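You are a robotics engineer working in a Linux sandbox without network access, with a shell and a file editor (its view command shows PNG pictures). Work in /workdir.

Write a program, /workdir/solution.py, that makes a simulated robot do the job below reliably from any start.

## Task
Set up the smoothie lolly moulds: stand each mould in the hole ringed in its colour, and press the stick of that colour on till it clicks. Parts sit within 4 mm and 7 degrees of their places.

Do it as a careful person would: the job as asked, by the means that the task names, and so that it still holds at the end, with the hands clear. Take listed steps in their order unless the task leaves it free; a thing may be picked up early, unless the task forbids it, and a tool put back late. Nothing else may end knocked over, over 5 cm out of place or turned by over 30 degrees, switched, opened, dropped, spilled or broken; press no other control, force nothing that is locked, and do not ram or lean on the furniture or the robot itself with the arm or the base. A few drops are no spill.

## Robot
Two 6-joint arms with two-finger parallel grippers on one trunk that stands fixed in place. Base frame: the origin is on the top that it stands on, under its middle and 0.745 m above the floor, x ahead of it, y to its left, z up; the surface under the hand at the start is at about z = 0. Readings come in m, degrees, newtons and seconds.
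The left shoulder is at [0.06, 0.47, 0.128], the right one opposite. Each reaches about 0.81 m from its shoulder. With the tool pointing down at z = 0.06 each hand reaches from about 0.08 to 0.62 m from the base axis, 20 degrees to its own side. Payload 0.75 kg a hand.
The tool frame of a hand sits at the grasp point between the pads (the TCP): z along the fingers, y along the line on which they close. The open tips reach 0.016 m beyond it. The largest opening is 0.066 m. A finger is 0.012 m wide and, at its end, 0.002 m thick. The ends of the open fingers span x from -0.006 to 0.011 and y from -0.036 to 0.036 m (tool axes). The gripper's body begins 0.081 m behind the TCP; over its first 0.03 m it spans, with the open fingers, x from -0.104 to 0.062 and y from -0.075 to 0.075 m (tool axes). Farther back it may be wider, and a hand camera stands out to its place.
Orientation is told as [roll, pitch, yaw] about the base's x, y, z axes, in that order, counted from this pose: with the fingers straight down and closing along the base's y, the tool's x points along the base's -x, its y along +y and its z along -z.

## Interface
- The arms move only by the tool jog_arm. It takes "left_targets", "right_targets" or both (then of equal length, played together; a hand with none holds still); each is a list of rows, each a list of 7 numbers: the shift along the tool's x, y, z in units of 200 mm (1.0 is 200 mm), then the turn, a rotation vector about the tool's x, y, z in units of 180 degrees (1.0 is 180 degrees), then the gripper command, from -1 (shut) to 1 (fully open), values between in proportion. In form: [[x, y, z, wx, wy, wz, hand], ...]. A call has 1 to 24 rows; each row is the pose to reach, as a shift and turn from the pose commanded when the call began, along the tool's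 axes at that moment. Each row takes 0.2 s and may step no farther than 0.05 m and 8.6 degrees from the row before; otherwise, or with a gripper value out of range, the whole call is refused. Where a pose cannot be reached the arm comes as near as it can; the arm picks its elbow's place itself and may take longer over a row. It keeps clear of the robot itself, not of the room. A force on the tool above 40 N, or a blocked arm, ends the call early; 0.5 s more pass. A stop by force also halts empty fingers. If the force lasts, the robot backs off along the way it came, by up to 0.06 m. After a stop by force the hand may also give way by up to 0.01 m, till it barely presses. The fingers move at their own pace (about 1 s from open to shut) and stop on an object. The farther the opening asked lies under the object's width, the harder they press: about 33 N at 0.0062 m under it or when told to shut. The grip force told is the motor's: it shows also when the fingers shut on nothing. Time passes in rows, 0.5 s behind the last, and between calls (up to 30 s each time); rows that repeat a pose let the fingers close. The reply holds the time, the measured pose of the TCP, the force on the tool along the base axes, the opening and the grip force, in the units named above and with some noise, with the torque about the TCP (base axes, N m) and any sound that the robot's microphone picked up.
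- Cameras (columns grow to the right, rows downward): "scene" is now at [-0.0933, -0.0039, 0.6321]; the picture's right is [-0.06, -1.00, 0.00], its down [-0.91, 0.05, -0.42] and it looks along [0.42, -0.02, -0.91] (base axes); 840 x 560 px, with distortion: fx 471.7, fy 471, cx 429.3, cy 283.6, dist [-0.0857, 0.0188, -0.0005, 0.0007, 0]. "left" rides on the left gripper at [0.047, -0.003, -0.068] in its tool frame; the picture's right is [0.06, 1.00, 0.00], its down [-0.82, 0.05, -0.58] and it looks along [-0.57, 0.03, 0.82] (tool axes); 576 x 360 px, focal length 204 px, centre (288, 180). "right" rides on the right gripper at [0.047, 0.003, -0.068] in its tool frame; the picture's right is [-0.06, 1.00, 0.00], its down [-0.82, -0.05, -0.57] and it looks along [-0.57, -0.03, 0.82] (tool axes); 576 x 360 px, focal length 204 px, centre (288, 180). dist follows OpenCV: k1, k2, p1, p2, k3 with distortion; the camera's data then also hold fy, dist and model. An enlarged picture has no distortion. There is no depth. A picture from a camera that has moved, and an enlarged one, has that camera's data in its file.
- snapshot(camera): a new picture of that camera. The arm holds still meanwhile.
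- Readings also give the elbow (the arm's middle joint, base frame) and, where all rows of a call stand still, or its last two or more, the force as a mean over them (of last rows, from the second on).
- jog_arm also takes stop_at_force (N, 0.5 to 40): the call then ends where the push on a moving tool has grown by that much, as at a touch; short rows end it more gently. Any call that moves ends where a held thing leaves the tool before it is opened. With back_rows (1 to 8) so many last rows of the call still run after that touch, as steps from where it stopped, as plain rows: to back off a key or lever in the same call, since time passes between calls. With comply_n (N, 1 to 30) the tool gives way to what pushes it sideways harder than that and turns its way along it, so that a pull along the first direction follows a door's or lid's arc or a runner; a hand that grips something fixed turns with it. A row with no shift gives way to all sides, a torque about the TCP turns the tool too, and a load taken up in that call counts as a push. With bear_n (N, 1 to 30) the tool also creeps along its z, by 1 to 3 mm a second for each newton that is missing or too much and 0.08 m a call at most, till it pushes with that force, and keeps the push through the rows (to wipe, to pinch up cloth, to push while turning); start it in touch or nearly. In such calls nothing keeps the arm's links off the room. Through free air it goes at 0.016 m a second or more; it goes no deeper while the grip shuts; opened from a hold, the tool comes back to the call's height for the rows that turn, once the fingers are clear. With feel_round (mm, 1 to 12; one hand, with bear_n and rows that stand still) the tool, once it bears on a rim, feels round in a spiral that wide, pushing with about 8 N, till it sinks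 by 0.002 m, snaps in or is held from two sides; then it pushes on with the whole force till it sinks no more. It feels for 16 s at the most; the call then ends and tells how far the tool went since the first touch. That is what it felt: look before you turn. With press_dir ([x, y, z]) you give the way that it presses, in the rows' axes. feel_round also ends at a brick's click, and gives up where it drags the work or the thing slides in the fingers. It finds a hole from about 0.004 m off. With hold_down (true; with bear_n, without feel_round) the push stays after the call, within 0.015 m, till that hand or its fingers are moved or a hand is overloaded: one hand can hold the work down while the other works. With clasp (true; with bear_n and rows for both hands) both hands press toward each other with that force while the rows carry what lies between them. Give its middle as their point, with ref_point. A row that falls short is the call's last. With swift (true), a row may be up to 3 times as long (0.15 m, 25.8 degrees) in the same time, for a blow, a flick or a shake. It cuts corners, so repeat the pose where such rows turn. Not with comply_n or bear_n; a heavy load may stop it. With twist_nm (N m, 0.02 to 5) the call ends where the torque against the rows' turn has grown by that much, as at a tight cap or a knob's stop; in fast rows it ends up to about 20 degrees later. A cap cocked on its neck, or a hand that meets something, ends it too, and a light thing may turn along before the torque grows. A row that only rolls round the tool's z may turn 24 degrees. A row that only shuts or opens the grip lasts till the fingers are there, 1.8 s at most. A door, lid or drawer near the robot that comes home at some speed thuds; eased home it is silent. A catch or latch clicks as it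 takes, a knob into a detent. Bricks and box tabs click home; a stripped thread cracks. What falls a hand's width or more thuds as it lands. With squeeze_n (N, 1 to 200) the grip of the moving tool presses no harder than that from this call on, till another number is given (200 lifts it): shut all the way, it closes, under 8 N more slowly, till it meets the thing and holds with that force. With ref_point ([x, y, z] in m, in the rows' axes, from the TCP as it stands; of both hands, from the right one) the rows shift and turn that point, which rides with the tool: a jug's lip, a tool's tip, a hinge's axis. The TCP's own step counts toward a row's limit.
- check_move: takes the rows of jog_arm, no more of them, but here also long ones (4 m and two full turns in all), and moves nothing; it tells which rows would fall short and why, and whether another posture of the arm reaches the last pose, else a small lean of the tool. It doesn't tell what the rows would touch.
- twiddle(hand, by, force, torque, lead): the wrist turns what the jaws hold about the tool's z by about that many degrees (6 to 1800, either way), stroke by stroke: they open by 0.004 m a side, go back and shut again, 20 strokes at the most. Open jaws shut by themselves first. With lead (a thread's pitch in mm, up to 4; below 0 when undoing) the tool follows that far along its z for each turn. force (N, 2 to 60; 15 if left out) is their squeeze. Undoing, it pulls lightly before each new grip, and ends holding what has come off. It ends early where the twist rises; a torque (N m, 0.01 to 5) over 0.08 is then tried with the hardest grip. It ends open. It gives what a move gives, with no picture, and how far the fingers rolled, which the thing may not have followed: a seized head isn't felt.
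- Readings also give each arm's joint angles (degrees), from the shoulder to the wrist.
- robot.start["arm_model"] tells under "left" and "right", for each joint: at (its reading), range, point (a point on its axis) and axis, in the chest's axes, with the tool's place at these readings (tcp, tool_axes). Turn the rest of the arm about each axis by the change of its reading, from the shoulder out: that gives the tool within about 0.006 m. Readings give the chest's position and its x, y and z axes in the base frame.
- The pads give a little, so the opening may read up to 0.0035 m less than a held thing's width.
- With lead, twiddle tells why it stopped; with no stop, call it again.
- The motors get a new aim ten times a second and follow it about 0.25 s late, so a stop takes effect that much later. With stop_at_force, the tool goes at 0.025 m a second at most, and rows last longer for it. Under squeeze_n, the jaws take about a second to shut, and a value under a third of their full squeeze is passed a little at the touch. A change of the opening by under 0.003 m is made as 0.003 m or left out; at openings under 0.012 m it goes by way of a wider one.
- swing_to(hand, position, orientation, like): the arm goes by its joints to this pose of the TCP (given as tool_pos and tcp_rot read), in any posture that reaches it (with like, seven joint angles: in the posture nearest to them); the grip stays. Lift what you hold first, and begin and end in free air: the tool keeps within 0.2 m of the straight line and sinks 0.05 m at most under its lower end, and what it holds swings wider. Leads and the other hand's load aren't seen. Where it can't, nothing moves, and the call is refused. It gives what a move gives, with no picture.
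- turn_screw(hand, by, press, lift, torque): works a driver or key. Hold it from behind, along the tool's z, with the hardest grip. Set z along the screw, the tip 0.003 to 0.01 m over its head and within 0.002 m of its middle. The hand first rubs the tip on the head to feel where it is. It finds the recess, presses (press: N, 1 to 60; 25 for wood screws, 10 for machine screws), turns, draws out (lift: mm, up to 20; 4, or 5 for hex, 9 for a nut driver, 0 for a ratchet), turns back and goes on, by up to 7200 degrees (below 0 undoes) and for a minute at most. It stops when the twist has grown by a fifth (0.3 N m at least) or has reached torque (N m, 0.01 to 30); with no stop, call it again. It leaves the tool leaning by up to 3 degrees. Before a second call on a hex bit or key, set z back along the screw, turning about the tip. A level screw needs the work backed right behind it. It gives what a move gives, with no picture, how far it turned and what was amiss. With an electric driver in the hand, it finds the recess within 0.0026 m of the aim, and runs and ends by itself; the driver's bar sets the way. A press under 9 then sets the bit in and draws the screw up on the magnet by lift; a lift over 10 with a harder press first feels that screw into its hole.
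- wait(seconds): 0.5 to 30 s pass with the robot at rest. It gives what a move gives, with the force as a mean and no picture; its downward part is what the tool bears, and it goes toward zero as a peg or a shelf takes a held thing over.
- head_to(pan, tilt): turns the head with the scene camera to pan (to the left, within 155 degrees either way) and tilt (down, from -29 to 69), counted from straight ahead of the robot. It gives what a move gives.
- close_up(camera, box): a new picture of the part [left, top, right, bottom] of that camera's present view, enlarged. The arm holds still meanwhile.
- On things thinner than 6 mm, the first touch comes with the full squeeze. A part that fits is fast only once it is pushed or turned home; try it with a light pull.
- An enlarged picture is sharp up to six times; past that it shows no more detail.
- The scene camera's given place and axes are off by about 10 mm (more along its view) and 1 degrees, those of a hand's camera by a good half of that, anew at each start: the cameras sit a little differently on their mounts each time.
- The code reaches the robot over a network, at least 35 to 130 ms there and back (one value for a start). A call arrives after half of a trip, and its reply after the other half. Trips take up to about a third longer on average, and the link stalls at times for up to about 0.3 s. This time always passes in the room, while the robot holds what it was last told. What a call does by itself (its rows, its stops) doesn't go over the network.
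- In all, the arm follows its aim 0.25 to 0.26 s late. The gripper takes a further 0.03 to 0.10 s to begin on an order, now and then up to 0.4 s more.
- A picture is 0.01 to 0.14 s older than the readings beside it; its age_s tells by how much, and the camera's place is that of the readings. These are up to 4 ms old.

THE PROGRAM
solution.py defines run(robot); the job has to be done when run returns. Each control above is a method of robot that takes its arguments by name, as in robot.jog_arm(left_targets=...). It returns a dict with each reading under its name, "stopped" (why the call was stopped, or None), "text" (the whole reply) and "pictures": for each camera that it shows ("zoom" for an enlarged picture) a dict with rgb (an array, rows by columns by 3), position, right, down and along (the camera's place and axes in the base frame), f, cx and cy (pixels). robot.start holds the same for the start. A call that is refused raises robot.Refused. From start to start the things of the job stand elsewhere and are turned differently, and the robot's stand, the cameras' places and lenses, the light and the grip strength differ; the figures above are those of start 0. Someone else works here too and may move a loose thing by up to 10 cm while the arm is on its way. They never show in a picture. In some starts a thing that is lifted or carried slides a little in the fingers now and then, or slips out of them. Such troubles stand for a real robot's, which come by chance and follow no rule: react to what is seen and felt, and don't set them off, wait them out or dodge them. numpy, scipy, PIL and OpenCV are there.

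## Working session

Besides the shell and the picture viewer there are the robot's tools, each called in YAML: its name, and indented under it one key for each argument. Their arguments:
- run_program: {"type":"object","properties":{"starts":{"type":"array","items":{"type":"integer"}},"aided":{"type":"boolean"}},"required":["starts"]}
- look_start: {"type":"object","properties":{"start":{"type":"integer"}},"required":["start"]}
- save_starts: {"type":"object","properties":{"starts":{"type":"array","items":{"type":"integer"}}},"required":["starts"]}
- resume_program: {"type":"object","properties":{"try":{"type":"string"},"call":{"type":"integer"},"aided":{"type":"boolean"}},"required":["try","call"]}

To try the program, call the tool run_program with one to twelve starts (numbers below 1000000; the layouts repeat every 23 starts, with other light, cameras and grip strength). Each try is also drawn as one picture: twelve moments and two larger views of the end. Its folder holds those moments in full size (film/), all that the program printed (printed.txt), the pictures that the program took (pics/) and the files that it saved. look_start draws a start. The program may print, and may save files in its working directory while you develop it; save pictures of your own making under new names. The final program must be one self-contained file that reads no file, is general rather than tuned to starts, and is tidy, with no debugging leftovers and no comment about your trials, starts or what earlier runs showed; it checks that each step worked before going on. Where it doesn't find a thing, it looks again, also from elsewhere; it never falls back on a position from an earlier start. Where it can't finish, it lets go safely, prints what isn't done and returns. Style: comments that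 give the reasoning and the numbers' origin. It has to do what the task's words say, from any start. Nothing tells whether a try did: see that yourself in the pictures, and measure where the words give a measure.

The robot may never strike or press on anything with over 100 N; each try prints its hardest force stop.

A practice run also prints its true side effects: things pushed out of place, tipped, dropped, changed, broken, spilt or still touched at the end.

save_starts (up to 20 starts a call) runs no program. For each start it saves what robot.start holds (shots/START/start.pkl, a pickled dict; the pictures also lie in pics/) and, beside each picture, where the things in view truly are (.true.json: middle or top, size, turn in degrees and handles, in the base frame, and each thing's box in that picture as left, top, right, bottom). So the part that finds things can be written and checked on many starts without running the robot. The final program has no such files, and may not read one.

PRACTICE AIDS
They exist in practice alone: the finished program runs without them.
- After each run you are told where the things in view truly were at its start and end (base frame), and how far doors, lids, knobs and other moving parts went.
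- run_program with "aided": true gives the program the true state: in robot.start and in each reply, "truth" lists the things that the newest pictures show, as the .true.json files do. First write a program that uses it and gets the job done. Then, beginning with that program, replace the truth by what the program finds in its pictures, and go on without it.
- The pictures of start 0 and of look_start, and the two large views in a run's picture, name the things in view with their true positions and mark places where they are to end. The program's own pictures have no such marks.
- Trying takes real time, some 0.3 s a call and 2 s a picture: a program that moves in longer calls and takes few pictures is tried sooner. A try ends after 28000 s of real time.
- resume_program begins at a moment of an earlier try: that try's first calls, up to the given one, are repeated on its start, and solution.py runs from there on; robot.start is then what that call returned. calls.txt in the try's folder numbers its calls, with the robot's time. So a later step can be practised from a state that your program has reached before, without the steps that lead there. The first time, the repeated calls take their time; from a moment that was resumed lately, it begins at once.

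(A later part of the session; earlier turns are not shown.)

```bash
cd /workdir; sed -n 1,62p src/f_scene.py; cat src/c_kin.py src/e_arm.py
```

```text
# --------------------------------------------------------------------------
# Where everything is, from the camera on the head.
# --------------------------------------------------------------------------

def heading_of(pose, axis=0):
    return math.degrees(math.atan2(pose[1, axis], pose[0, axis]))


def tilt_of(pose):
    return angle_between(pose[:3, 2], UP)


def find_stand(view):
    """The stand's rough pose and each colour's hole: six rings on a 2 x 3 grid, seen from above."""
    cell = 0.003
    xs, ys = np.arange(0.0, 0.6, cell), np.arange(-0.45, 0.45, cell)
    plane = np.stack(np.meshgrid(xs, ys, [STAND_TOP], indexing="ij"), -1)[:, :, 0]
    pixels = view.project(plane)
    radius = np.hypot(*np.mgrid[-11:12, -11:12]) * cell
    band, outside = (radius > 0.019) & (radius < 0.0245), (radius > 0.028) & (radius < 0.033)
    inside = radius < 0.014
    kernel = band / band.sum() - outside / outside.sum() - 0.3 * inside / inside.sum()
    rings = np.array([cv2.filter2D(view.sample(colour, pixels) * view.shows(plane), -1, kernel) for colour in COLOURS])
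    rings = np.array([cv2.dilate(ring, np.ones((3, 3))) for ring in rings])
    grid = np.array([(i / 2, j, 0) for i in (-1, 1) for j in (-1, 0, 1)]) * HOLE_PITCH
    strongest, best = rings.max(axis=0), (-1.0, 0, (0, 0))
    for yaw in range(-90, 90, 3):
        steps = np.rint(grid @ yawed(yaw).T / cell).astype(int)
        total = sum(np.roll(strongest, -step[:2], (0, 1)) for step in steps)
        best = max(best, (total.max(), yaw, np.unravel_index(total.argmax(), total.shape)))
    _, yaw, (row, column) = best
    steps = np.rint(grid @ yawed(yaw).T / cell).astype(int) + [row, column, 0]
    votes = rings[:, steps[:, 0] % len(xs), steps[:, 1] % len(ys)]
    colours, holes = linear_sum_assignment(-votes)
    if votes[colours, holes].min() < 0.02:
        return None
    return Stand(frame(yawed(yaw), plane[row, column]), {COLOURS[c]: grid[h] for c, h in zip(colours, holes)})


def patches_of(view, colour, count=14):
    """The middles of the part-sized patches that have more of a colour than their surroundings."""
    strength = view.map(colour)
    blobs = cv2.GaussianBlur(strength, (0, 0), 8) - cv2.GaussianBlur(strength, (0, 0), 20)
    rows, columns = np.nonzero((blobs >= cv2.dilate(blobs, np.ones((21, 21)))) & (blobs > 0.03))
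    return np.c_[columns, rows][np.argsort(-blobs[rows, columns])[:count]]


def levelling(stand_pose, camera):
    """The least move of the camera that makes the stand level at its true height."""
    tip = frame(None, camera) @ frame(swing(stand_pose[:3, 2], UP)) @ frame(None, -camera)
    ray = (tip @ stand_pose)[:3, 3] - camera
    return frame(None, ray * (STAND_TOP - (tip @ stand_pose)[2, 3]) / ray[2]) @ tip


class Camera:
    """A camera that stands still for a while: its whole view, and enlarged pictures of parts of it."""

    def __init__(self, take):
        self.take, self.whole = take, take(None)



# --------------------------------------------------------------------------
# The arm's geometry, from robot.start["arm_model"].
# --------------------------------------------------------------------------

def angle_about(axis, a, b):
    """The turn about the axis, in degrees, that takes a to the side of b."""
    sine = (axis[0] * (a[1] * b[2] - a[2] * b[1]) + axis[1] * (a[2] * b[0] - a[0] * b[2])
            + axis[2] * (a[0] * b[1] - a[1] * b[0]))
    return math.degrees(math.atan2(sine, a @ b - (a @ axis) * (b @ axis)))


class Chain:
    """Forward and inverse kinematics of one arm, in degrees."""

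    def __init__(self, model, chest):
        self.used = [i for i, axis in enumerate(model["axis"]) if np.linalg.norm(axis) > 0.5]
        self.at = np.array(model["at"])[self.used]
        self.limits = np.array(model["range"])[self.used]
        self.points = apply(chest, np.array(model["point"])[self.used])
        self.axes = np.array([chest[:3, :3] @ unit(model["axis"][i]) for i in self.used])
        u, _, v = np.linalg.svd(np.array(model["tool_axes"]).T)
        self.tool = chest @ frame(u @ v, model["tcp"])

    def turned(self, joint, degrees):
        return turn(self.axes[joint] * math.radians(degrees))

    def forward(self, joints):
        """The tool's pose, and each joint's point and axis."""
        pose = np.eye(4)
        points, axes = np.empty((6, 3)), np.empty((6, 3))
        for i, change in enumerate(joints - self.at):
            points[i], axes[i] = apply(pose, self.points[i]), pose[:3, :3] @ self.axes[i]
            rot = self.turned(i, change)
            pose = pose @ frame(rot, self.points[i] - rot @ self.points[i])
        return pose @ self.tool, points, axes

    def pose(self, joints):
        return self.forward(joints)[0]

    def solve(self, target):
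        """The joints for a pose, elbow up and wrist bent down as at the start; None if out of reach.

        The last three axes meet in the wrist, so its place fixes the first three joints.
        """
        shoulder, elbow, wrist = self.points[[1, 2, 4]]
        motion = target @ inverse(self.tool)
        goal = apply(motion, wrist) - shoulder
        upper, fore = elbow - shoulder, wrist - elbow
        cosine = (goal @ goal - upper @ upper - fore @ fore) / (2 * math.sqrt((upper @ upper) * (fore @ fore)))
        if abs(cosine) >= 1:
            return None
        bend = angle_about(self.axes[2], upper, fore)
        waist = angle_about(self.axes[0], wrist - shoulder, goal)
        fold = math.copysign(math.degrees(math.acos(cosine)), bend) - bend
        first, third = self.turned(0, waist), self.turned(2, fold)
        lift = angle_about(self.axes[1], upper + third @ fore, first.T @ goal)
        rest = (first @ self.turned(1, lift) @ third).T @ motion[:3, :3]
        roll_axis, pitch_axis, spin_axis = self.axes[3:]
        pointing = rest @ spin_axis
        pitch = angle_between(roll_axis, pointing) - angle_about(pitch_axis, roll_axis, spin_axis)
        fifth = self.turned(4, pitch)
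        roll = angle_about(roll_axis, fifth @ spin_axis, pointing)
        spin = angle_about(spin_axis, pitch_axis, (self.turned(3, roll) @ fifth).T @ rest @ pitch_axis)
        return (self.at + [waist, lift, fold, roll, pitch, spin] + 180) % 360 - 180


# --------------------------------------------------------------------------
# Moving an arm whose joints stick and whose readings are off.
# --------------------------------------------------------------------------

POINTING_DOWN = np.diag([-1.0, 1.0, -1.0])
FULL_OPENING = 0.066
SHUT = 0.0


class Setback(Exception):
    """A step did not go as planned; the job goes on from a fresh look."""


def aimed(heading, lean=0.0):
    """A tool that points down, camera behind, leaning its fingers forward along the heading."""
    return yawed(heading) @ turn([0, -math.radians(lean), 0]) @ POINTING_DOWN


def small_motion(values):
    """A pose from three degrees and three millimetres."""
    return frame(turn(np.radians(values[:3])), np.asarray(values[3:]) / 1000)


class Link:
    """The robot, and its newest readings."""

    def __init__(self, robot):
        self.robot, self.reading = robot, robot.start
        self.heard = set()

    def call(self, name, **arguments):
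        try:
            reply = getattr(self.robot, name)(**arguments)
        except self.robot.Refused as refusal:
            raise Setback(f"{name} was refused: {refusal}")
        if "left_tool_pos" in reply:
            self.reading = reply
        self.heard.update(re.findall("[a-z]+", str(reply.get("heard", ""))))
        return reply

    def picture(self, camera, box=None):
        if box is None:
            return View(self.call("snapshot", camera=camera)["pictures"][camera])
        return View(self.call("close_up", camera=camera, box=[int(v) for v in box])["pictures"]["zoom"])


class Arm:
    """One arm. Poses given to it and told by it are true ones, once it is calibrated."""

    def __init__(self, link, side):
        start = link.robot.start
        self.link, self.side = link, side
        self.chain = Chain(start["arm_model"][side], frame(np.array(start["chest axes"]).T, start["chest position"]))
        self.shoulder = self.chain.points[1]
        self.limits = self.chain.limits + [1.5, -1.5]
        self.limits[0] = -63.5, 75.3  # check_move: beyond -65 and 76 degrees the waist meets the arm's foot
        self.limits[[2, 4], 0] = 17, 8  # a straight elbow or wrist cannot steer
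        self.lens = View(start["pictures"][side])
        self.told_mount = inverse(self.told_pose()) @ self.lens.told
        self.mount = self.told_mount
        self.set_errors(np.zeros(18))
        self.lag = np.zeros(6)  # how far each joint's aim lies beyond the joint
        self.aim_opening = self.opening
        self.calibrated = False
        self.held = self.hold = self.held_width = None  # the part in the fingers, its pose in the tool's frame

    def set_errors(self, errors):
        """Six joint zeros, then how the arm's foot and how its hand sit off their told places."""
        self.errors, self.zeros = errors, errors[:6]
        self.foot = frame(None, self.shoulder) @ small_motion(errors[6:12]) @ frame(None, -self.shoulder)
        self.tip = small_motion(errors[12:])

    def told_pose(self):
        reading = self.link.reading
        rot = Rotation.from_euler("xyz", reading[self.side + "_tcp_rot"], degrees=True).as_matrix()
        return frame(rot @ POINTING_DOWN, reading[self.side + "_tool_pos"])

    @property
    def joints(self):
        """The joint readings, refined by the tool's pose, which is told more finely."""
        told = np.array(self.link.reading[self.side + "_joint angles"])[self.chain.used]
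        fine = self.chain.solve(self.told_pose())
        return fine if fine is not None and np.abs(fine - told).max() < 1.0 else told

    @property
    def opening(self):
        return self.link.reading[self.side + "_width"]

    @property
    def pose(self):
        return self.pose_at(self.joints)

    def pose_at(self, joints):
        return self.foot @ self.chain.pose(joints + self.zeros) @ self.tip

    def solve(self, pose):
        """Joints for a pose, well inside their ranges, elbow and wrist not stretched; or None."""
        joints = self.chain.solve(inverse(self.foot) @ pose @ inverse(self.tip))
        if joints is None:
            return None
        joints = joints - self.zeros
        return joints if (joints > self.limits[:, 0]).all() and (joints < self.limits[:, 1]).all() else None

    def permits(self, path):
        """Whether the robot's own guard against self-collision lets the arm through these postures."""
        base, rows, before = inverse(self.told_pose()), [], np.zeros(3)
        for index in np.unique(np.linspace(0, len(path) - 1, 24).astype(int)):
            step = base @ self.chain.pose(path[index])
            spin = turn_vector(step[:3, :3])
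            # Past half a turn, the rotation vector has to go on the way it began.
            before = min((spin, spin - 2 * math.pi * unit(spin)), key=lambda vector: np.linalg.norm(vector - before))
            rows.append(np.r_[step[:3, 3] / 0.2, before / math.pi, 1].tolist())
        return "fall short" not in self.link.call("check_move", **{self.side + "_targets": rows})["text"]

    def seen_from(self, view, pose):
        """Puts a picture's camera where it is with the hand at that pose, and masks the fingers."""
        view.pose, view.blinds, view.gap = pose @ self.mount, [], (pose, self.opening / 2)
        for body in Fingers(self.opening).bodies:
            pixels = view.project(apply(pose, body))
            view.blinds.append(pixels[hull_of(pixels)])
        return view

    def look(self, box=None):
        """A picture from the hand; the thing that it holds is put where the hand is."""
        view = self.seen_from(self.link.picture(self.side, box), self.pose)
        if self.held:
            self.held.pose = self.pose @ self.hold
        return view

    def find_mount(self, views):
        """The fingers' outline in the hand's pictures shows where the camera sits on the hand.

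        It may be off by 8 mm along its view and by half that across; the search goes four times as far.
        """
        for view in views:
            view.pose, view.blinds = self.told_mount, []
        fingers, fits = Fingers(self.opening), []
        for view in views[:3]:
            tries = [slide_onto(view, fingers, frame(None, self.told_mount[:3, 2] * depth), (), 0.016)
                     for depth in np.linspace(-0.032, 0.032, 17)]
            for start, _ in sorted(tries, key=lambda attempt: -attempt[1])[:3]:
                fits.append(fit(views, fingers, np.eye(4), (0.5, 0.5, 0.008, 0.008), start=start, reach=0.005))
        best = max(fits, key=lambda found: found.quality)
        if best.good(0.7):
            self.mount = inverse(best.pose) @ self.told_mount
        return best.good(0.7)

    def slack(self, joints):
        """How far each joint's aim must lead before friction lets go, in degrees.

        Four fifths of what slow back-and-forth moves measure, so that corrections
        never overshoot. The shoulder's friction grows with the arm's reach.
        """
        wrist = self.chain.forward(joints)[1][4] - self.shoulder
        return np.array([0.10, 0.1 + 1.3 * math.hypot(wrist[0], wrist[1]), 0.28, 0.08, 0.13, 0.08])

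    def jog(self, poses, base, **options):
        """One call: told poses as rows that count from the pose now commanded."""
        grip = float(np.clip(2 * self.aim_opening / FULL_OPENING - 1, -1, 1))
        steps = [inverse(base) @ pose for pose in poses]
        rows = [np.r_[step[:3, 3] / 0.2, turn_vector(step[:3, :3]) / math.pi, grip].tolist() for step in steps]
        return self.link.call("jog_arm", **{self.side + "_targets": rows}, **options)

    def follow(self, path, tolerance=0.035):
        """Goes through a list of joint postures, leading each moving joint by its friction.

        A tool that ends farther than the tolerance from its aim has met something.
        """
        for first in range(0, len(path), 22):
            start, lead = self.joints, self.lag
            before, aims = start, []
            for joints in path[first:first + 22]:
                change = joints - before
                lead = np.where(np.abs(change) > 0.02, np.sign(change) * self.slack(joints), lead)
                aims.append(joints + lead)
                before = joints
            poses = [self.chain.pose(aim) for aim in aims]
            reply = self.jog(poses + poses[-1:], self.chain.pose(start + self.lag))
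            now = self.joints
            slack = self.slack(now)
            pulled = (now - start) * np.sign(lead) > 0.15
            self.lag = np.where(pulled, lead, np.clip(aims[-1] - now, -slack, slack))
            if reply["stopped"]:
                self.lag = np.zeros(6)
                raise Setback(f"the {self.side} arm was stopped: {reply['stopped']}")
            if np.linalg.norm(self.chain.pose(now)[:3, 3] - self.chain.pose(before)[:3, 3]) > tolerance:
                self.lag = aims[-1] - now
                raise Setback(f"the {self.side} arm fell short of its aim")

    def line(self, start, joints, end, step):
        """Joint postures along a straight line between two poses, or None."""
        shift, spin = end[:3, 3] - start[:3, 3], turn_vector(end[:3, :3] @ start[:3, :3].T)
        count = int(max(np.linalg.norm(shift) / step, math.degrees(np.linalg.norm(spin)) / 5)) + 1
        path = []
        for share in np.arange(1, count + 1) / count:
            after = self.solve(frame(turn(spin * share) @ start[:3, :3], start[:3, 3] + shift * share))
            if after is None or np.abs(after - joints).max() > 30:
                return None
            path.append(after)
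            joints = after
        return path

    def glide(self, pose, step, tolerance=0.035):
        path = self.line(self.pose, self.joints, pose, step)
        if path is None:
            raise Setback(f"the {self.side} arm cannot reach that way")
        self.follow(path, tolerance)

    def settle(self, pose, point=(0, 0, 0), level=0.0006, height=0.0015, rounds=5):
        """Creeps up on a pose till the given point of the tool is that near its place."""
        for _ in range(rounds):
            joints, now = self.joints, self.pose
            miss = apply(pose, point) - apply(now, point)
            spin = turn_vector(pose[:3, :3] @ now[:3, :3].T)
            if math.hypot(miss[0], miss[1]) < level and abs(miss[2]) < height and np.linalg.norm(spin) < 0.02:
                break
            _, points, axes = self.chain.forward(joints)
            weights = 1 / np.r_[level, level, height, 0.015, 0.015, 0.015]
            jacobian = np.r_[np.cross(axes, apply(now, point) - points).T, axes.T] * math.radians(1) * weights[:, None]
            wanted = np.r_[miss, spin] * weights
            # A joint that has to turn back through its friction lands less surely, so it is
            # left out of a small correction if the others can make up for it.
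            step = np.linalg.solve(jacobian.T @ jacobian + 0.05 * np.eye(6), jacobian.T @ wanted)
            cost = 0.3 + 8 * np.abs(np.sign(step) * self.slack(joints) - self.lag) ** 2 / (0.05 + step ** 2)
            if np.linalg.norm(miss) < 0.005:
                step = np.linalg.solve(jacobian.T @ jacobian + np.diag(cost), jacobian.T @ wanted)
            step[np.abs(step) < 0.03] = 0
            count = int(max(np.linalg.norm(miss) / 0.015, np.abs(step).max() / 3)) + 1
            self.follow([joints + step * (i + 1) / count for i in range(count)])

    def grip(self, opening, rows=3, **options):
        self.aim_opening = opening
        return self.jog([np.eye(4)] * rows, np.eye(4), **options)

    def has_lost(self):
        """Whether the fingers have closed so far that they hold nothing any more."""
        return self.opening < 0.4 * self.held_width

    def bear(self, force, rows=8, over=None, **options):
        """Pushes straight down with that force, steering back over a pose if one is given. The push stays."""
        now = self.pose
        step = np.eye(4) if over is None else inverse(now) @ shifted(over, UP * (now[2, 3] - over[2, 3]))
        shares = np.minimum(np.arange(1, rows + 1) / 4, 1)
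        poses = [frame(turn(turn_vector(step[:3, :3]) * share), step[:3, 3] * share) for share in shares]
        down = self.told_pose()[:3, :3].T @ -UP
        self.jog(poses, np.eye(4), bear_n=force, press_dir=down.tolist(), **options)

    def ease_off(self):
        """Takes a push back to the least there is, which leaves each joint leading by its friction."""
        self.bear(1, 12)
        lower = self.chain.solve(shifted(self.told_pose(), -0.002 * UP))
        self.lag = np.zeros(6) if lower is None else np.clip((lower - self.joints) / 0.1, -1, 1) * self.slack(lower)

    def calibrate(self, sightings):
        """Fits the errors to (joints, true camera pose, information about it, its centre) sightings.

        Priors: joint zeros 3 degrees (the readings are off by 2 to 6), the foot as
        much as the scene camera that fixed the world's frame, the hand very little.
        """
        spread = np.r_[[3.0] * 6, [0.7] * 3, [8.0] * 3, [0.4] * 3, [1.0] * 3]

        def misses(errors):
            self.set_errors(errors)
            parts = [errors / spread]
            for joints, camera, weight, centre in sightings:
                off = self.pose_at(joints) @ self.mount @ inverse(camera)
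                parts.append(weight @ np.r_[turn_vector(off[:3, :3]), apply(off, centre) - centre])
            return np.concatenate(parts)

        result = least_squares(misses, self.errors, loss="soft_l1", f_scale=2.0, x_scale=spread)
        return np.abs(misses(result.x)[18:]).reshape(-1, 6).max(axis=1)
```

```bash
cd /workdir; cat src/h_job.py src/i_job.py
```

```text
# --------------------------------------------------------------------------
# Taking a part and setting it down, with a look before every close move.
# --------------------------------------------------------------------------

FIRST_PUSH = 12  # newtons


class Handler(Planner):
    """The steps of the job for one arm. Each raises a Setback if its check fails."""

    def __init__(self, arm, scene):
        super().__init__(arm, scene)
        self.origin = None  # where the held part was taken

    def park(self):
        """Out of the head's view of the work, and out of the other arm's way."""
        arm = self.arm
        pose = frame(aimed(0), (0.30, math.copysign(0.50, arm.shoulder[1]), 0.27))
        if np.linalg.norm(arm.pose[:3, 3] - pose[:3, 3]) > 0.03:
            if self.scene.stand is None:
                arm.glide(pose, 0.025)
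            else:
                self.travel(pose)

    def calibrate(self):
        """Looks at the rings from several postures, to learn how far the arm's readings are off."""
        arm, stand = self.arm, self.scene.stand
        arm.aim_opening = FULL_OPENING
        arm.set_errors(np.zeros(18))
        views, sightings = [], []
        for joints in self.view_poses(7):
            arm.follow(self.route(joints))
            views.append(arm.look())
            if len(views) == 1:
                arm.find_mount(views)
            view, screens = arm.seen_from(views[-1], arm.pose), self.scene.screens(stand)
            start = slide_onto(view, stand, stand.pose, (), 0.05)[0]
            rough = fit([view], stand, stand.pose, (6, 6, 0.03, 0.03), start=start, reach=0.016)
            view.pose = stand.pose @ inverse(rough.pose) @ view.pose
            found = fit([view], stand, stand.pose, (6, 6, 0.03, 0.03), screens, reach=0.004)
            dbg("sight", arm.side, rough, found)
            if found.good(0.6, 50):
                # The joints' play adds about 0.1 degrees and 0.4 mm to what the picture leaves open.
                doubt = np.linalg.inv(found.information) + np.diag([math.radians(0.1) ** 2] * 3 + [0.0004 ** 2] * 3)
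                camera = stand.pose @ inverse(found.pose) @ view.pose
                sightings.append((arm.joints, camera, np.linalg.inv(np.linalg.cholesky(doubt)), stand.pose[:3, 3]))
                arm.calibrate(sightings)
        if not arm.find_mount(views) or len(sightings) < 4:
            raise Setback(f"the {arm.side} hand's camera did not see enough")
        misses = arm.calibrate(sightings)
        dbg("calibrated", arm.side, misses, arm.errors, (arm.mount - arm.told_mount)[:3, 3] * 1000)
        if np.median(misses) > 3:
            raise Setback(f"the {arm.side} hand's pictures do not agree")

    def search(self):
        """Looks down from the hand, here and there, for the parts that the head does not see."""
        arm, scene = self.arm, self.scene
        side = math.copysign(1, arm.shoulder[1])
        for x, y, heading in ((0.25, 0.1, -60), (0.1, 0.15, -90), (0.38, 0.25, -20), (0.38, 0.55, 20), (0.15, 0.72, 70)):
            joints = arm.solve(frame(aimed(side * heading, 20), (x, side * y, 0.26)))
            if scene.missing() and joints is not None and self.clearance(joints, FULL_OPENING) > 0.025:
                arm.aim_opening = FULL_OPENING
                arm.follow(self.route(joints))
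                scene.locate_missing(Camera(arm.look))

    def spot(self, part, lean=1.0):
        """Finds a resting part in a picture from the hand, near where it is expected."""
        view, screens = self.arm.look(), self.scene.screens(part)
        starts = part.pose, slide_onto(view, part, part.pose, screens, 0.012)[0]
        found = max((fit([view], part, part.pose, (lean, 12, 0.008, 0.002), screens, start) for start in starts),
                    key=lambda found: found.quality)
        dbg("spot", part, found)
        if not found.good(0.5, 30):
            raise Setback(f"the {part} is not where it was expected")
        part.pose = found.pose

    def check_hold(self, view):
        """Measures how the part sits in the fingers. They leave it free to slide and to swing between the pads."""
        arm, part, tool = self.arm, self.arm.held, self.arm.pose
        if arm.has_lost():
            raise Setback(f"the {part} slipped out of the fingers")
        shape, screens = Pinched(part, arm.hold), self.scene.screens(part)
        best = fit([view], shape, tool @ arm.hold, (1.5, 1, 0.003, 0.003), screens, reach=0.005)
        if not best.good(0.85):
            moved = []
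            for degrees, slide in itertools.product((0, 8, -8, 18, -18, 30, -30, 45, -45), (0, -0.006, 0.006, 0.012)):
                swung = tool @ frame(None, PAD) @ frame(turn([0, math.radians(degrees), 0])) @ frame(None, -PAD) @ arm.hold
                moved.append(fit([view], shape, raised(swung, slide), (4, 2, 0.005, 0.005), screens, reach=0.005))
            # The hold that was known is given up only for one that fits clearly better.
            other = max(moved, key=lambda found: found.quality)
            best = other if other.quality > best.quality + 0.15 else best
        dbg("hold", part, best, inverse(tool) @ best.pose)
        if not best.good(0.45):
            raise Setback(f"the {part} does not sit right in the fingers")
        arm.hold, part.pose = inverse(tool) @ best.pose, best.pose

    def closed_on(self, part):
        """The hold that the shut fingers give: they centre the part, and square a handle to their pads."""
        arm = self.arm
        hold = inverse(arm.pose) @ part.pose
        axis, origin = hold[:3, 2], hold[:3, 3]
        if part.kind != "mould":
            face = hold[:3, int(arm.opening > sum(HANDLE_HALF) - 0.0015)]
            spin = (angle_about(axis, face, np.array([0.0, 1.0, 0.0])) + 90) % 180 - 90
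            hold = hold @ frame(yawed(spin))
        nearest = origin + axis * ((PAD - origin) @ axis)
        return shifted(hold, [0, -nearest[1], 0])

    def rise(self, height):
        """Straight up by that much, or as far as the arm reaches. A move after a push may end low and is repeated."""
        arm = self.arm
        top = raised(arm.pose, height)
        for _ in range(2):
            for short in np.arange(0, top[2, 3] - arm.pose[2, 3] - 0.006, 0.01):
                path = arm.line(arm.pose, arm.joints, raised(top, -short), 0.01)
                if path and min(self.clearance(joints, arm.opening, self.scene.parts()) for joints in path[-3:]) > -0.002:
                    arm.follow(path)
                    break

    def take(self, part, grasp):
        arm, hold = self.arm, inverse(grasp.pose) @ part.pose
        arm.aim_opening = grasp.width + TAKING_GAP
        self.travel(raised(grasp.pose, PICK_RISE))
        self.spot(part)
        arm.glide(raised(part.pose @ inverse(hold), PICK_RISE / 2), 0.01)
        self.spot(part)
        pose = part.pose @ inverse(hold)
        arm.settle(raised(pose, PICK_RISE / 2), level=0.0012, height=0.01)
        arm.glide(pose, 0.01, tolerance=0.008)
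        arm.settle(pose, level=0.0012, height=0.0012)
        dbg("at grasp", (pose - arm.pose)[:3, 3] * 1000)
        # A mould's thin collar is spared; anywhere else the full grip is needed to keep a part from swinging.
        arm.grip(SHUT, squeeze_n=20 if grasp.width > 2 * NECK_RADIUS else 200)
        dbg("gripped", arm.opening, arm.link.reading[arm.side + "_finger_force"])
        # The pads give, and a mould's collar does too: the opening reads up to 5 mm less than the width.
        if not -0.009 < arm.opening - grasp.width < 0.004 or arm.opening < 0.005:
            arm.grip(grasp.width + TAKING_GAP)
            raise Setback(f"the fingers missed the {part}")
        self.origin = Goal(part, part.pose, PICK_RISE)
        arm.held, arm.held_width, arm.hold = part, grasp.width, self.closed_on(part)
        self.rise(PICK_RISE)
        self.check_hold(arm.look())

    def aim(self, goal, planned):
        """The tool's pose, near the planned one, that puts the held part at its goal.

        Both are measured in one picture, so that the errors of arm and camera cancel.
        """
        arm, view, target, place = self.arm, self.arm.look(), goal.into, goal.pose[:3, 3]
        self.check_hold(view)
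        if target is not None:
            found = fit([view], target, target.pose, (0.5, 0.5, 0.003, 0.002), self.scene.screens(target), reach=0.005)
            dbg("goal", target, found)
            if found.good(0.45, 20):
                place = apply(found.pose @ inverse(target.pose), place)
            elif found.sought >= 40:
                raise Setback(f"the place for the {goal.part} is not as expected")
        would_be = planned @ arm.hold
        return frame(swing(would_be[:3, 2], goal.pose[:3, 2]) @ would_be[:3, :3], place) @ inverse(arm.hold)

    def put(self, goal):
        arm, part = self.arm, goal.part
        pose = goal.release(self, arm.held_width, arm.hold)[1]
        if pose is None:
            raise Setback(f"the {part} cannot be set down there as it sits in the fingers")
        self.travel(raised(pose, goal.rise))
        pose = self.aim(goal, pose)
        arm.settle(raised(pose, goal.rise - 0.004), apply(arm.hold, [0, 0, part.bounds[0, 2]]), 0.001, 0.003)
        dbg("over goal", (raised(pose, goal.rise - 0.004) - arm.pose)[:3, 3] * 1000)
        if isinstance(goal.into, Mould):
            self.press(goal, pose)
            part = arm.held = self.scene.join(goal.into, part)
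        else:
            self.lower(goal, pose)
        self.let_go()
        # It may have slid in the fingers since the last look, but it has come to rest on its goal all the same.
        part.pose = frame(swing(part.pose[:3, 2], goal.pose[:3, 2]) @ part.pose[:3, :3], goal.pose[:3, 3])
        self.spot(part, lean=3.0)

    def lower(self, goal, pose):
        """Down to 1 mm over the goal: the last look comes when the part's end is already in its hole."""
        arm, part = self.arm, goal.part
        if goal.into is not None:
            arm.glide(raised(pose, 0.02), 0.008, tolerance=0.008)
            pose = self.aim(goal, pose)
            if part.pose[2, 3] > goal.pose[2, 3] + 0.03:
                raise Setback(f"the {part} caught on the edge of its hole")
            arm.settle(raised(pose, 0.02), apply(arm.hold, [0, 0, -0.06]), 0.0007, 0.003)
        arm.glide(raised(pose, 0.002), 0.006, tolerance=0.008)
        arm.settle(raised(pose, 0.001), apply(arm.hold, part.middle), 0.001, 0.001, 3)
        dbg("set down", (raised(pose, 0.001) - arm.pose)[:3, 3] * 1000)

    def press(self, goal, pose):
        """Brings the plug to the mouth and bears down till it snaps; if it does not, lifts it and aims anew."""
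        arm = self.arm
        arm.link.heard.clear()
        for feel in ({}, {}, {"feel_round": 3}):
            arm.glide(raised(pose, 0.035), 0.008, tolerance=0.008)
            pose = self.aim(goal, pose)
            arm.settle(raised(pose, PLUG_DEPTH + 0.004), arm.hold[:3, 3], 0.0005, 0.0015)
            arm.glide(raised(pose, 0.004), 0.002)
            dbg("entered", (arm.pose - pose)[:3, 3] * 1000)
            arm.bear(FIRST_PUSH, **feel)
            dbg("pressed", FIRST_PUSH, (arm.pose - pose)[:3, 3] * 1000, arm.link.heard)
            # Push fits go home under 6 to 30 N. More force is tried only on a plug that is in the mouth.
            # The soft wrist gives way sideways and would tilt the mould, so each push steers back.
            for force in range(FIRST_PUSH + 4, 31, 4):
                if "snap" not in arm.link.heard and arm.pose[2, 3] - pose[2, 3] < PLUG_DEPTH - 0.002:
                    arm.bear(force, over=pose)
                    dbg("pressed", force, (arm.pose - pose)[:3, 3] * 1000, arm.link.heard)
            arm.ease_off()
            if "snap" in arm.link.heard:
                return
        raise Setback(f"the {goal.part} did not click")

    def let_go(self):
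        """Opens the fingers and lifts them well over the part before anything moves sideways."""
        arm = self.arm
        arm.held.pose = arm.pose @ arm.hold
        arm.held = None
        arm.grip(arm.held_width + LEAVING_GAP)
        self.rise(0.06)

    def back_off(self):
        """Up, till the fingers and their load are over the tallest thing."""
        arm = self.arm
        if arm.held:
            arm.link.call("wait", seconds=1)  # the time that the fingers take to shut if they are empty
            if arm.has_lost():
                arm.held.pose, arm.held = None, None
        points = np.vstack([[[0, 0, 0.016]]] + ([apply(arm.hold, np.vstack(arm.held.pieces))] if arm.held else []))
        self.rise(STAND_FLOOR + MOULD_LENGTH + HANDLE_TOP + 0.02 - apply(arm.pose, points)[:, 2].min())

    def set_aside(self):
        """Puts the held part back where it was, or else on the nearest free spot."""
        arm, part = self.arm, self.arm.held
        self.check_hold(arm.look())
        for goal in [self.origin] + sorted(spare_goals(self.scene, part), key=lambda goal: goal.distance(arm.pose))[:150]:
            if goal.is_free(self.scene) and goal.release(self, arm.held_width, arm.hold)[0] < LAST_RESORT:
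                return self.put(goal)
        raise Setback(f"there is no place to put the {part} down")

    def lay_down(self):
        """The last resort: opens the fingers with their load just over a free spot."""
        arm, part = self.arm, self.arm.held
        depth = max(arm.pose[2, 3] - apply(arm.pose @ arm.hold, np.vstack(part.pieces))[:, 2].min(), 0.02)
        for point in sorted(self.scene.free_ground(part, 0.05), key=lambda point: np.linalg.norm(point - arm.pose[:3, 3])):
            pose = frame(arm.pose[:3, :3], point + UP * (depth + 0.005))
            if self.column(pose, 0.05, arm.held_width + LEAVING_GAP, (part,)) < LAST_RESORT:
                self.travel(raised(pose, 0.05))
                arm.glide(pose, 0.008)
                break
        self.let_go()
        part.pose = None


# --------------------------------------------------------------------------
# The job.
# --------------------------------------------------------------------------

class Job:
    def __init__(self, robot):
        self.link = Link(robot)
        arms = [Arm(self.link, side) for side in ("left", "right")]
        self.scene = Scene(self.link, arms)
        self.handlers = [Handler(arm, self.scene) for arm in arms]
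        self.head = robot.start["head pan, tilt"]
        self.carries = collections.Counter()
        self.searches = 0

    def in_place(self, mould):
        """A little within the task's 4 mm and 7 degrees, measured at the mouth, where a lean shows most."""
        if mould.pose is None:
            return False
        return np.linalg.norm((mould.pose - seat(self.scene, mould).pose)[:3, 3]) < 0.004 and tilt_of(mould.pose) < 6

    def to_do(self):
        """Moulds before sticks and the back row first, as on the leaflet; in a row, the far end first.

        So a hand that has to lean never reaches over what it has already set down.
        """
        scene = self.scene
        for parts in ([mould for mould in scene.moulds.values() if not self.in_place(mould)],
                      [stick for stick in scene.sticks.values() if self.in_place(scene.moulds[stick.colour])]):
            parts = [part for part in parts if part.pose is not None and self.carries[part] < 8]
            side = np.sign(sum(part.pose[1, 3] - scene.stand.pose[1, 3] for part in parts))
            yield from sorted(parts, key=lambda part: (COLOURS.index(part.colour) // 3, side * seat(scene, part).pose[1, 3]))

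    def plan(self, part):
        """The grasp and the goal: the part's seat, or else a spot from which that is easier with a new grasp."""
        goal, now = seat(self.scene, part), part.pose
        options = sorted((grasp for grasp in grasps(self.handlers, part) if grasp.check() < math.inf),
                         key=lambda grasp: grasp.cost)
        if not options or not goal.is_free(self.scene):
            return None, None
        best = goal.best_carry(options) + (goal,)
        between = frame(None, (now[:3, 3] + goal.pose[:3, 3]) / 2)
        # A second carry has its own risks, counted as 3. The longer the search, the less it asks for.
        for count, spot in enumerate(sorted(spare_goals(self.scene, part), key=lambda spot: spot.distance(between))):
            if best[0] < max(8, options[0].cost + 6) + count / 100:
                break
            first, grasp = spot.best_carry(options[:12], best[0] - 3)
            if grasp:
                part.pose = spot.pose
                second = goal.best_carry(grasps(self.handlers, part), best[0] - 3 - first)[0]
                part.pose = now
                best = min(best, (first + 3 + second, grasp, spot), key=lambda entry: entry[0])
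        return best[1:]

    def carry_next(self):
        """Takes the job one part further; False if there is nothing more that can be done."""
        for part in self.to_do():
            grasp, goal = self.plan(part)
            if grasp:
                break
        else:
            return False
        handler = grasp.planner
        self.make_room_for(handler)
        dbg("carry", part, handler.arm.side, grasp.cost, grasp.pose, goal.pose)
        self.carries[part] += 1
        try:
            handler.take(part, grasp)
            handler.put(goal)
        except Setback:
            part.failures[grasp.name] += 1
            raise
        return True

    def clear_hands(self):
        for handler in self.handlers:
            for way in (handler.set_aside, handler.lay_down):
                handler.back_off()
                if handler.arm.held:
                    try:
                        way()
                    except Setback as setback:
                        dbg("SETBACK", setback)
                        print(setback)
        for handler in self.handlers:
            handler.park()

    def calibrate(self):
        """Both arms, while the rings are still free. It holds only if the stand has stayed where it was."""
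        for handler in self.handlers:
            if not handler.arm.calibrated:
                handler.calibrate()
                handler.park()
                if self.scene.track_stand(Camera(self.scene.head_picture)) > 0.002:
                    raise Setback("the stand has been moved")
                handler.arm.calibrated = True

    def look_round(self, find):
        """Turns the head to each side and ahead till the search succeeds, and then back."""
        pan, tilt = self.head
        for left, up in ((35, 5), (-35, 5), (0, 20), (80, 0), (-80, 0)):
            self.link.call("head_to", pan=pan + left, tilt=tilt - up)
            if find(Camera(self.scene.head_picture)):
                break
        self.link.call("head_to", pan=pan, tilt=tilt)

    def search(self):
        """A part that has not been found may be in any move's way, so it is sought before the work goes on."""
        self.searches += 1
        self.look_round(self.scene.locate_missing)
        for handler in self.handlers:
            handler.search()
            handler.park()

    def make_room_for(self, handler):
        for other in self.handlers:
            if other is not handler:
                other.park()

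    def work(self):
        """Each round begins with free hands and a fresh look, so the last one checks the finished work."""
        for _ in range(20):
            try:
                self.clear_hands()
                if self.scene.stand is None and not self.scene.level_on_stand(Camera(self.scene.head_picture)):
                    self.look_round(self.scene.level_on_stand)
                    if self.scene.stand is None:
                        return
                self.scene.survey()
                self.calibrate()
                if self.scene.missing() and self.searches < 3:
                    self.search()
                if not self.carry_next():
                    return
                while self.carry_next():
                    pass
            except Setback as setback:
                dbg("SETBACK", setback)
                print(setback)
        self.clear_hands()

    def not_done(self):
        moulds = [mould for mould in self.scene.moulds.values() if not self.in_place(mould)]
        return [str(part) for part in moulds + list(self.scene.sticks.values())]


def run(robot):
    job = Job(robot)
    try:
        job.work()
    except Setback as setback:
        print(setback)
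    left = job.not_done()
    print("Not done: " + ", ".join(left) if left else "All six moulds stand in their holes, with their sticks clicked on.")
```

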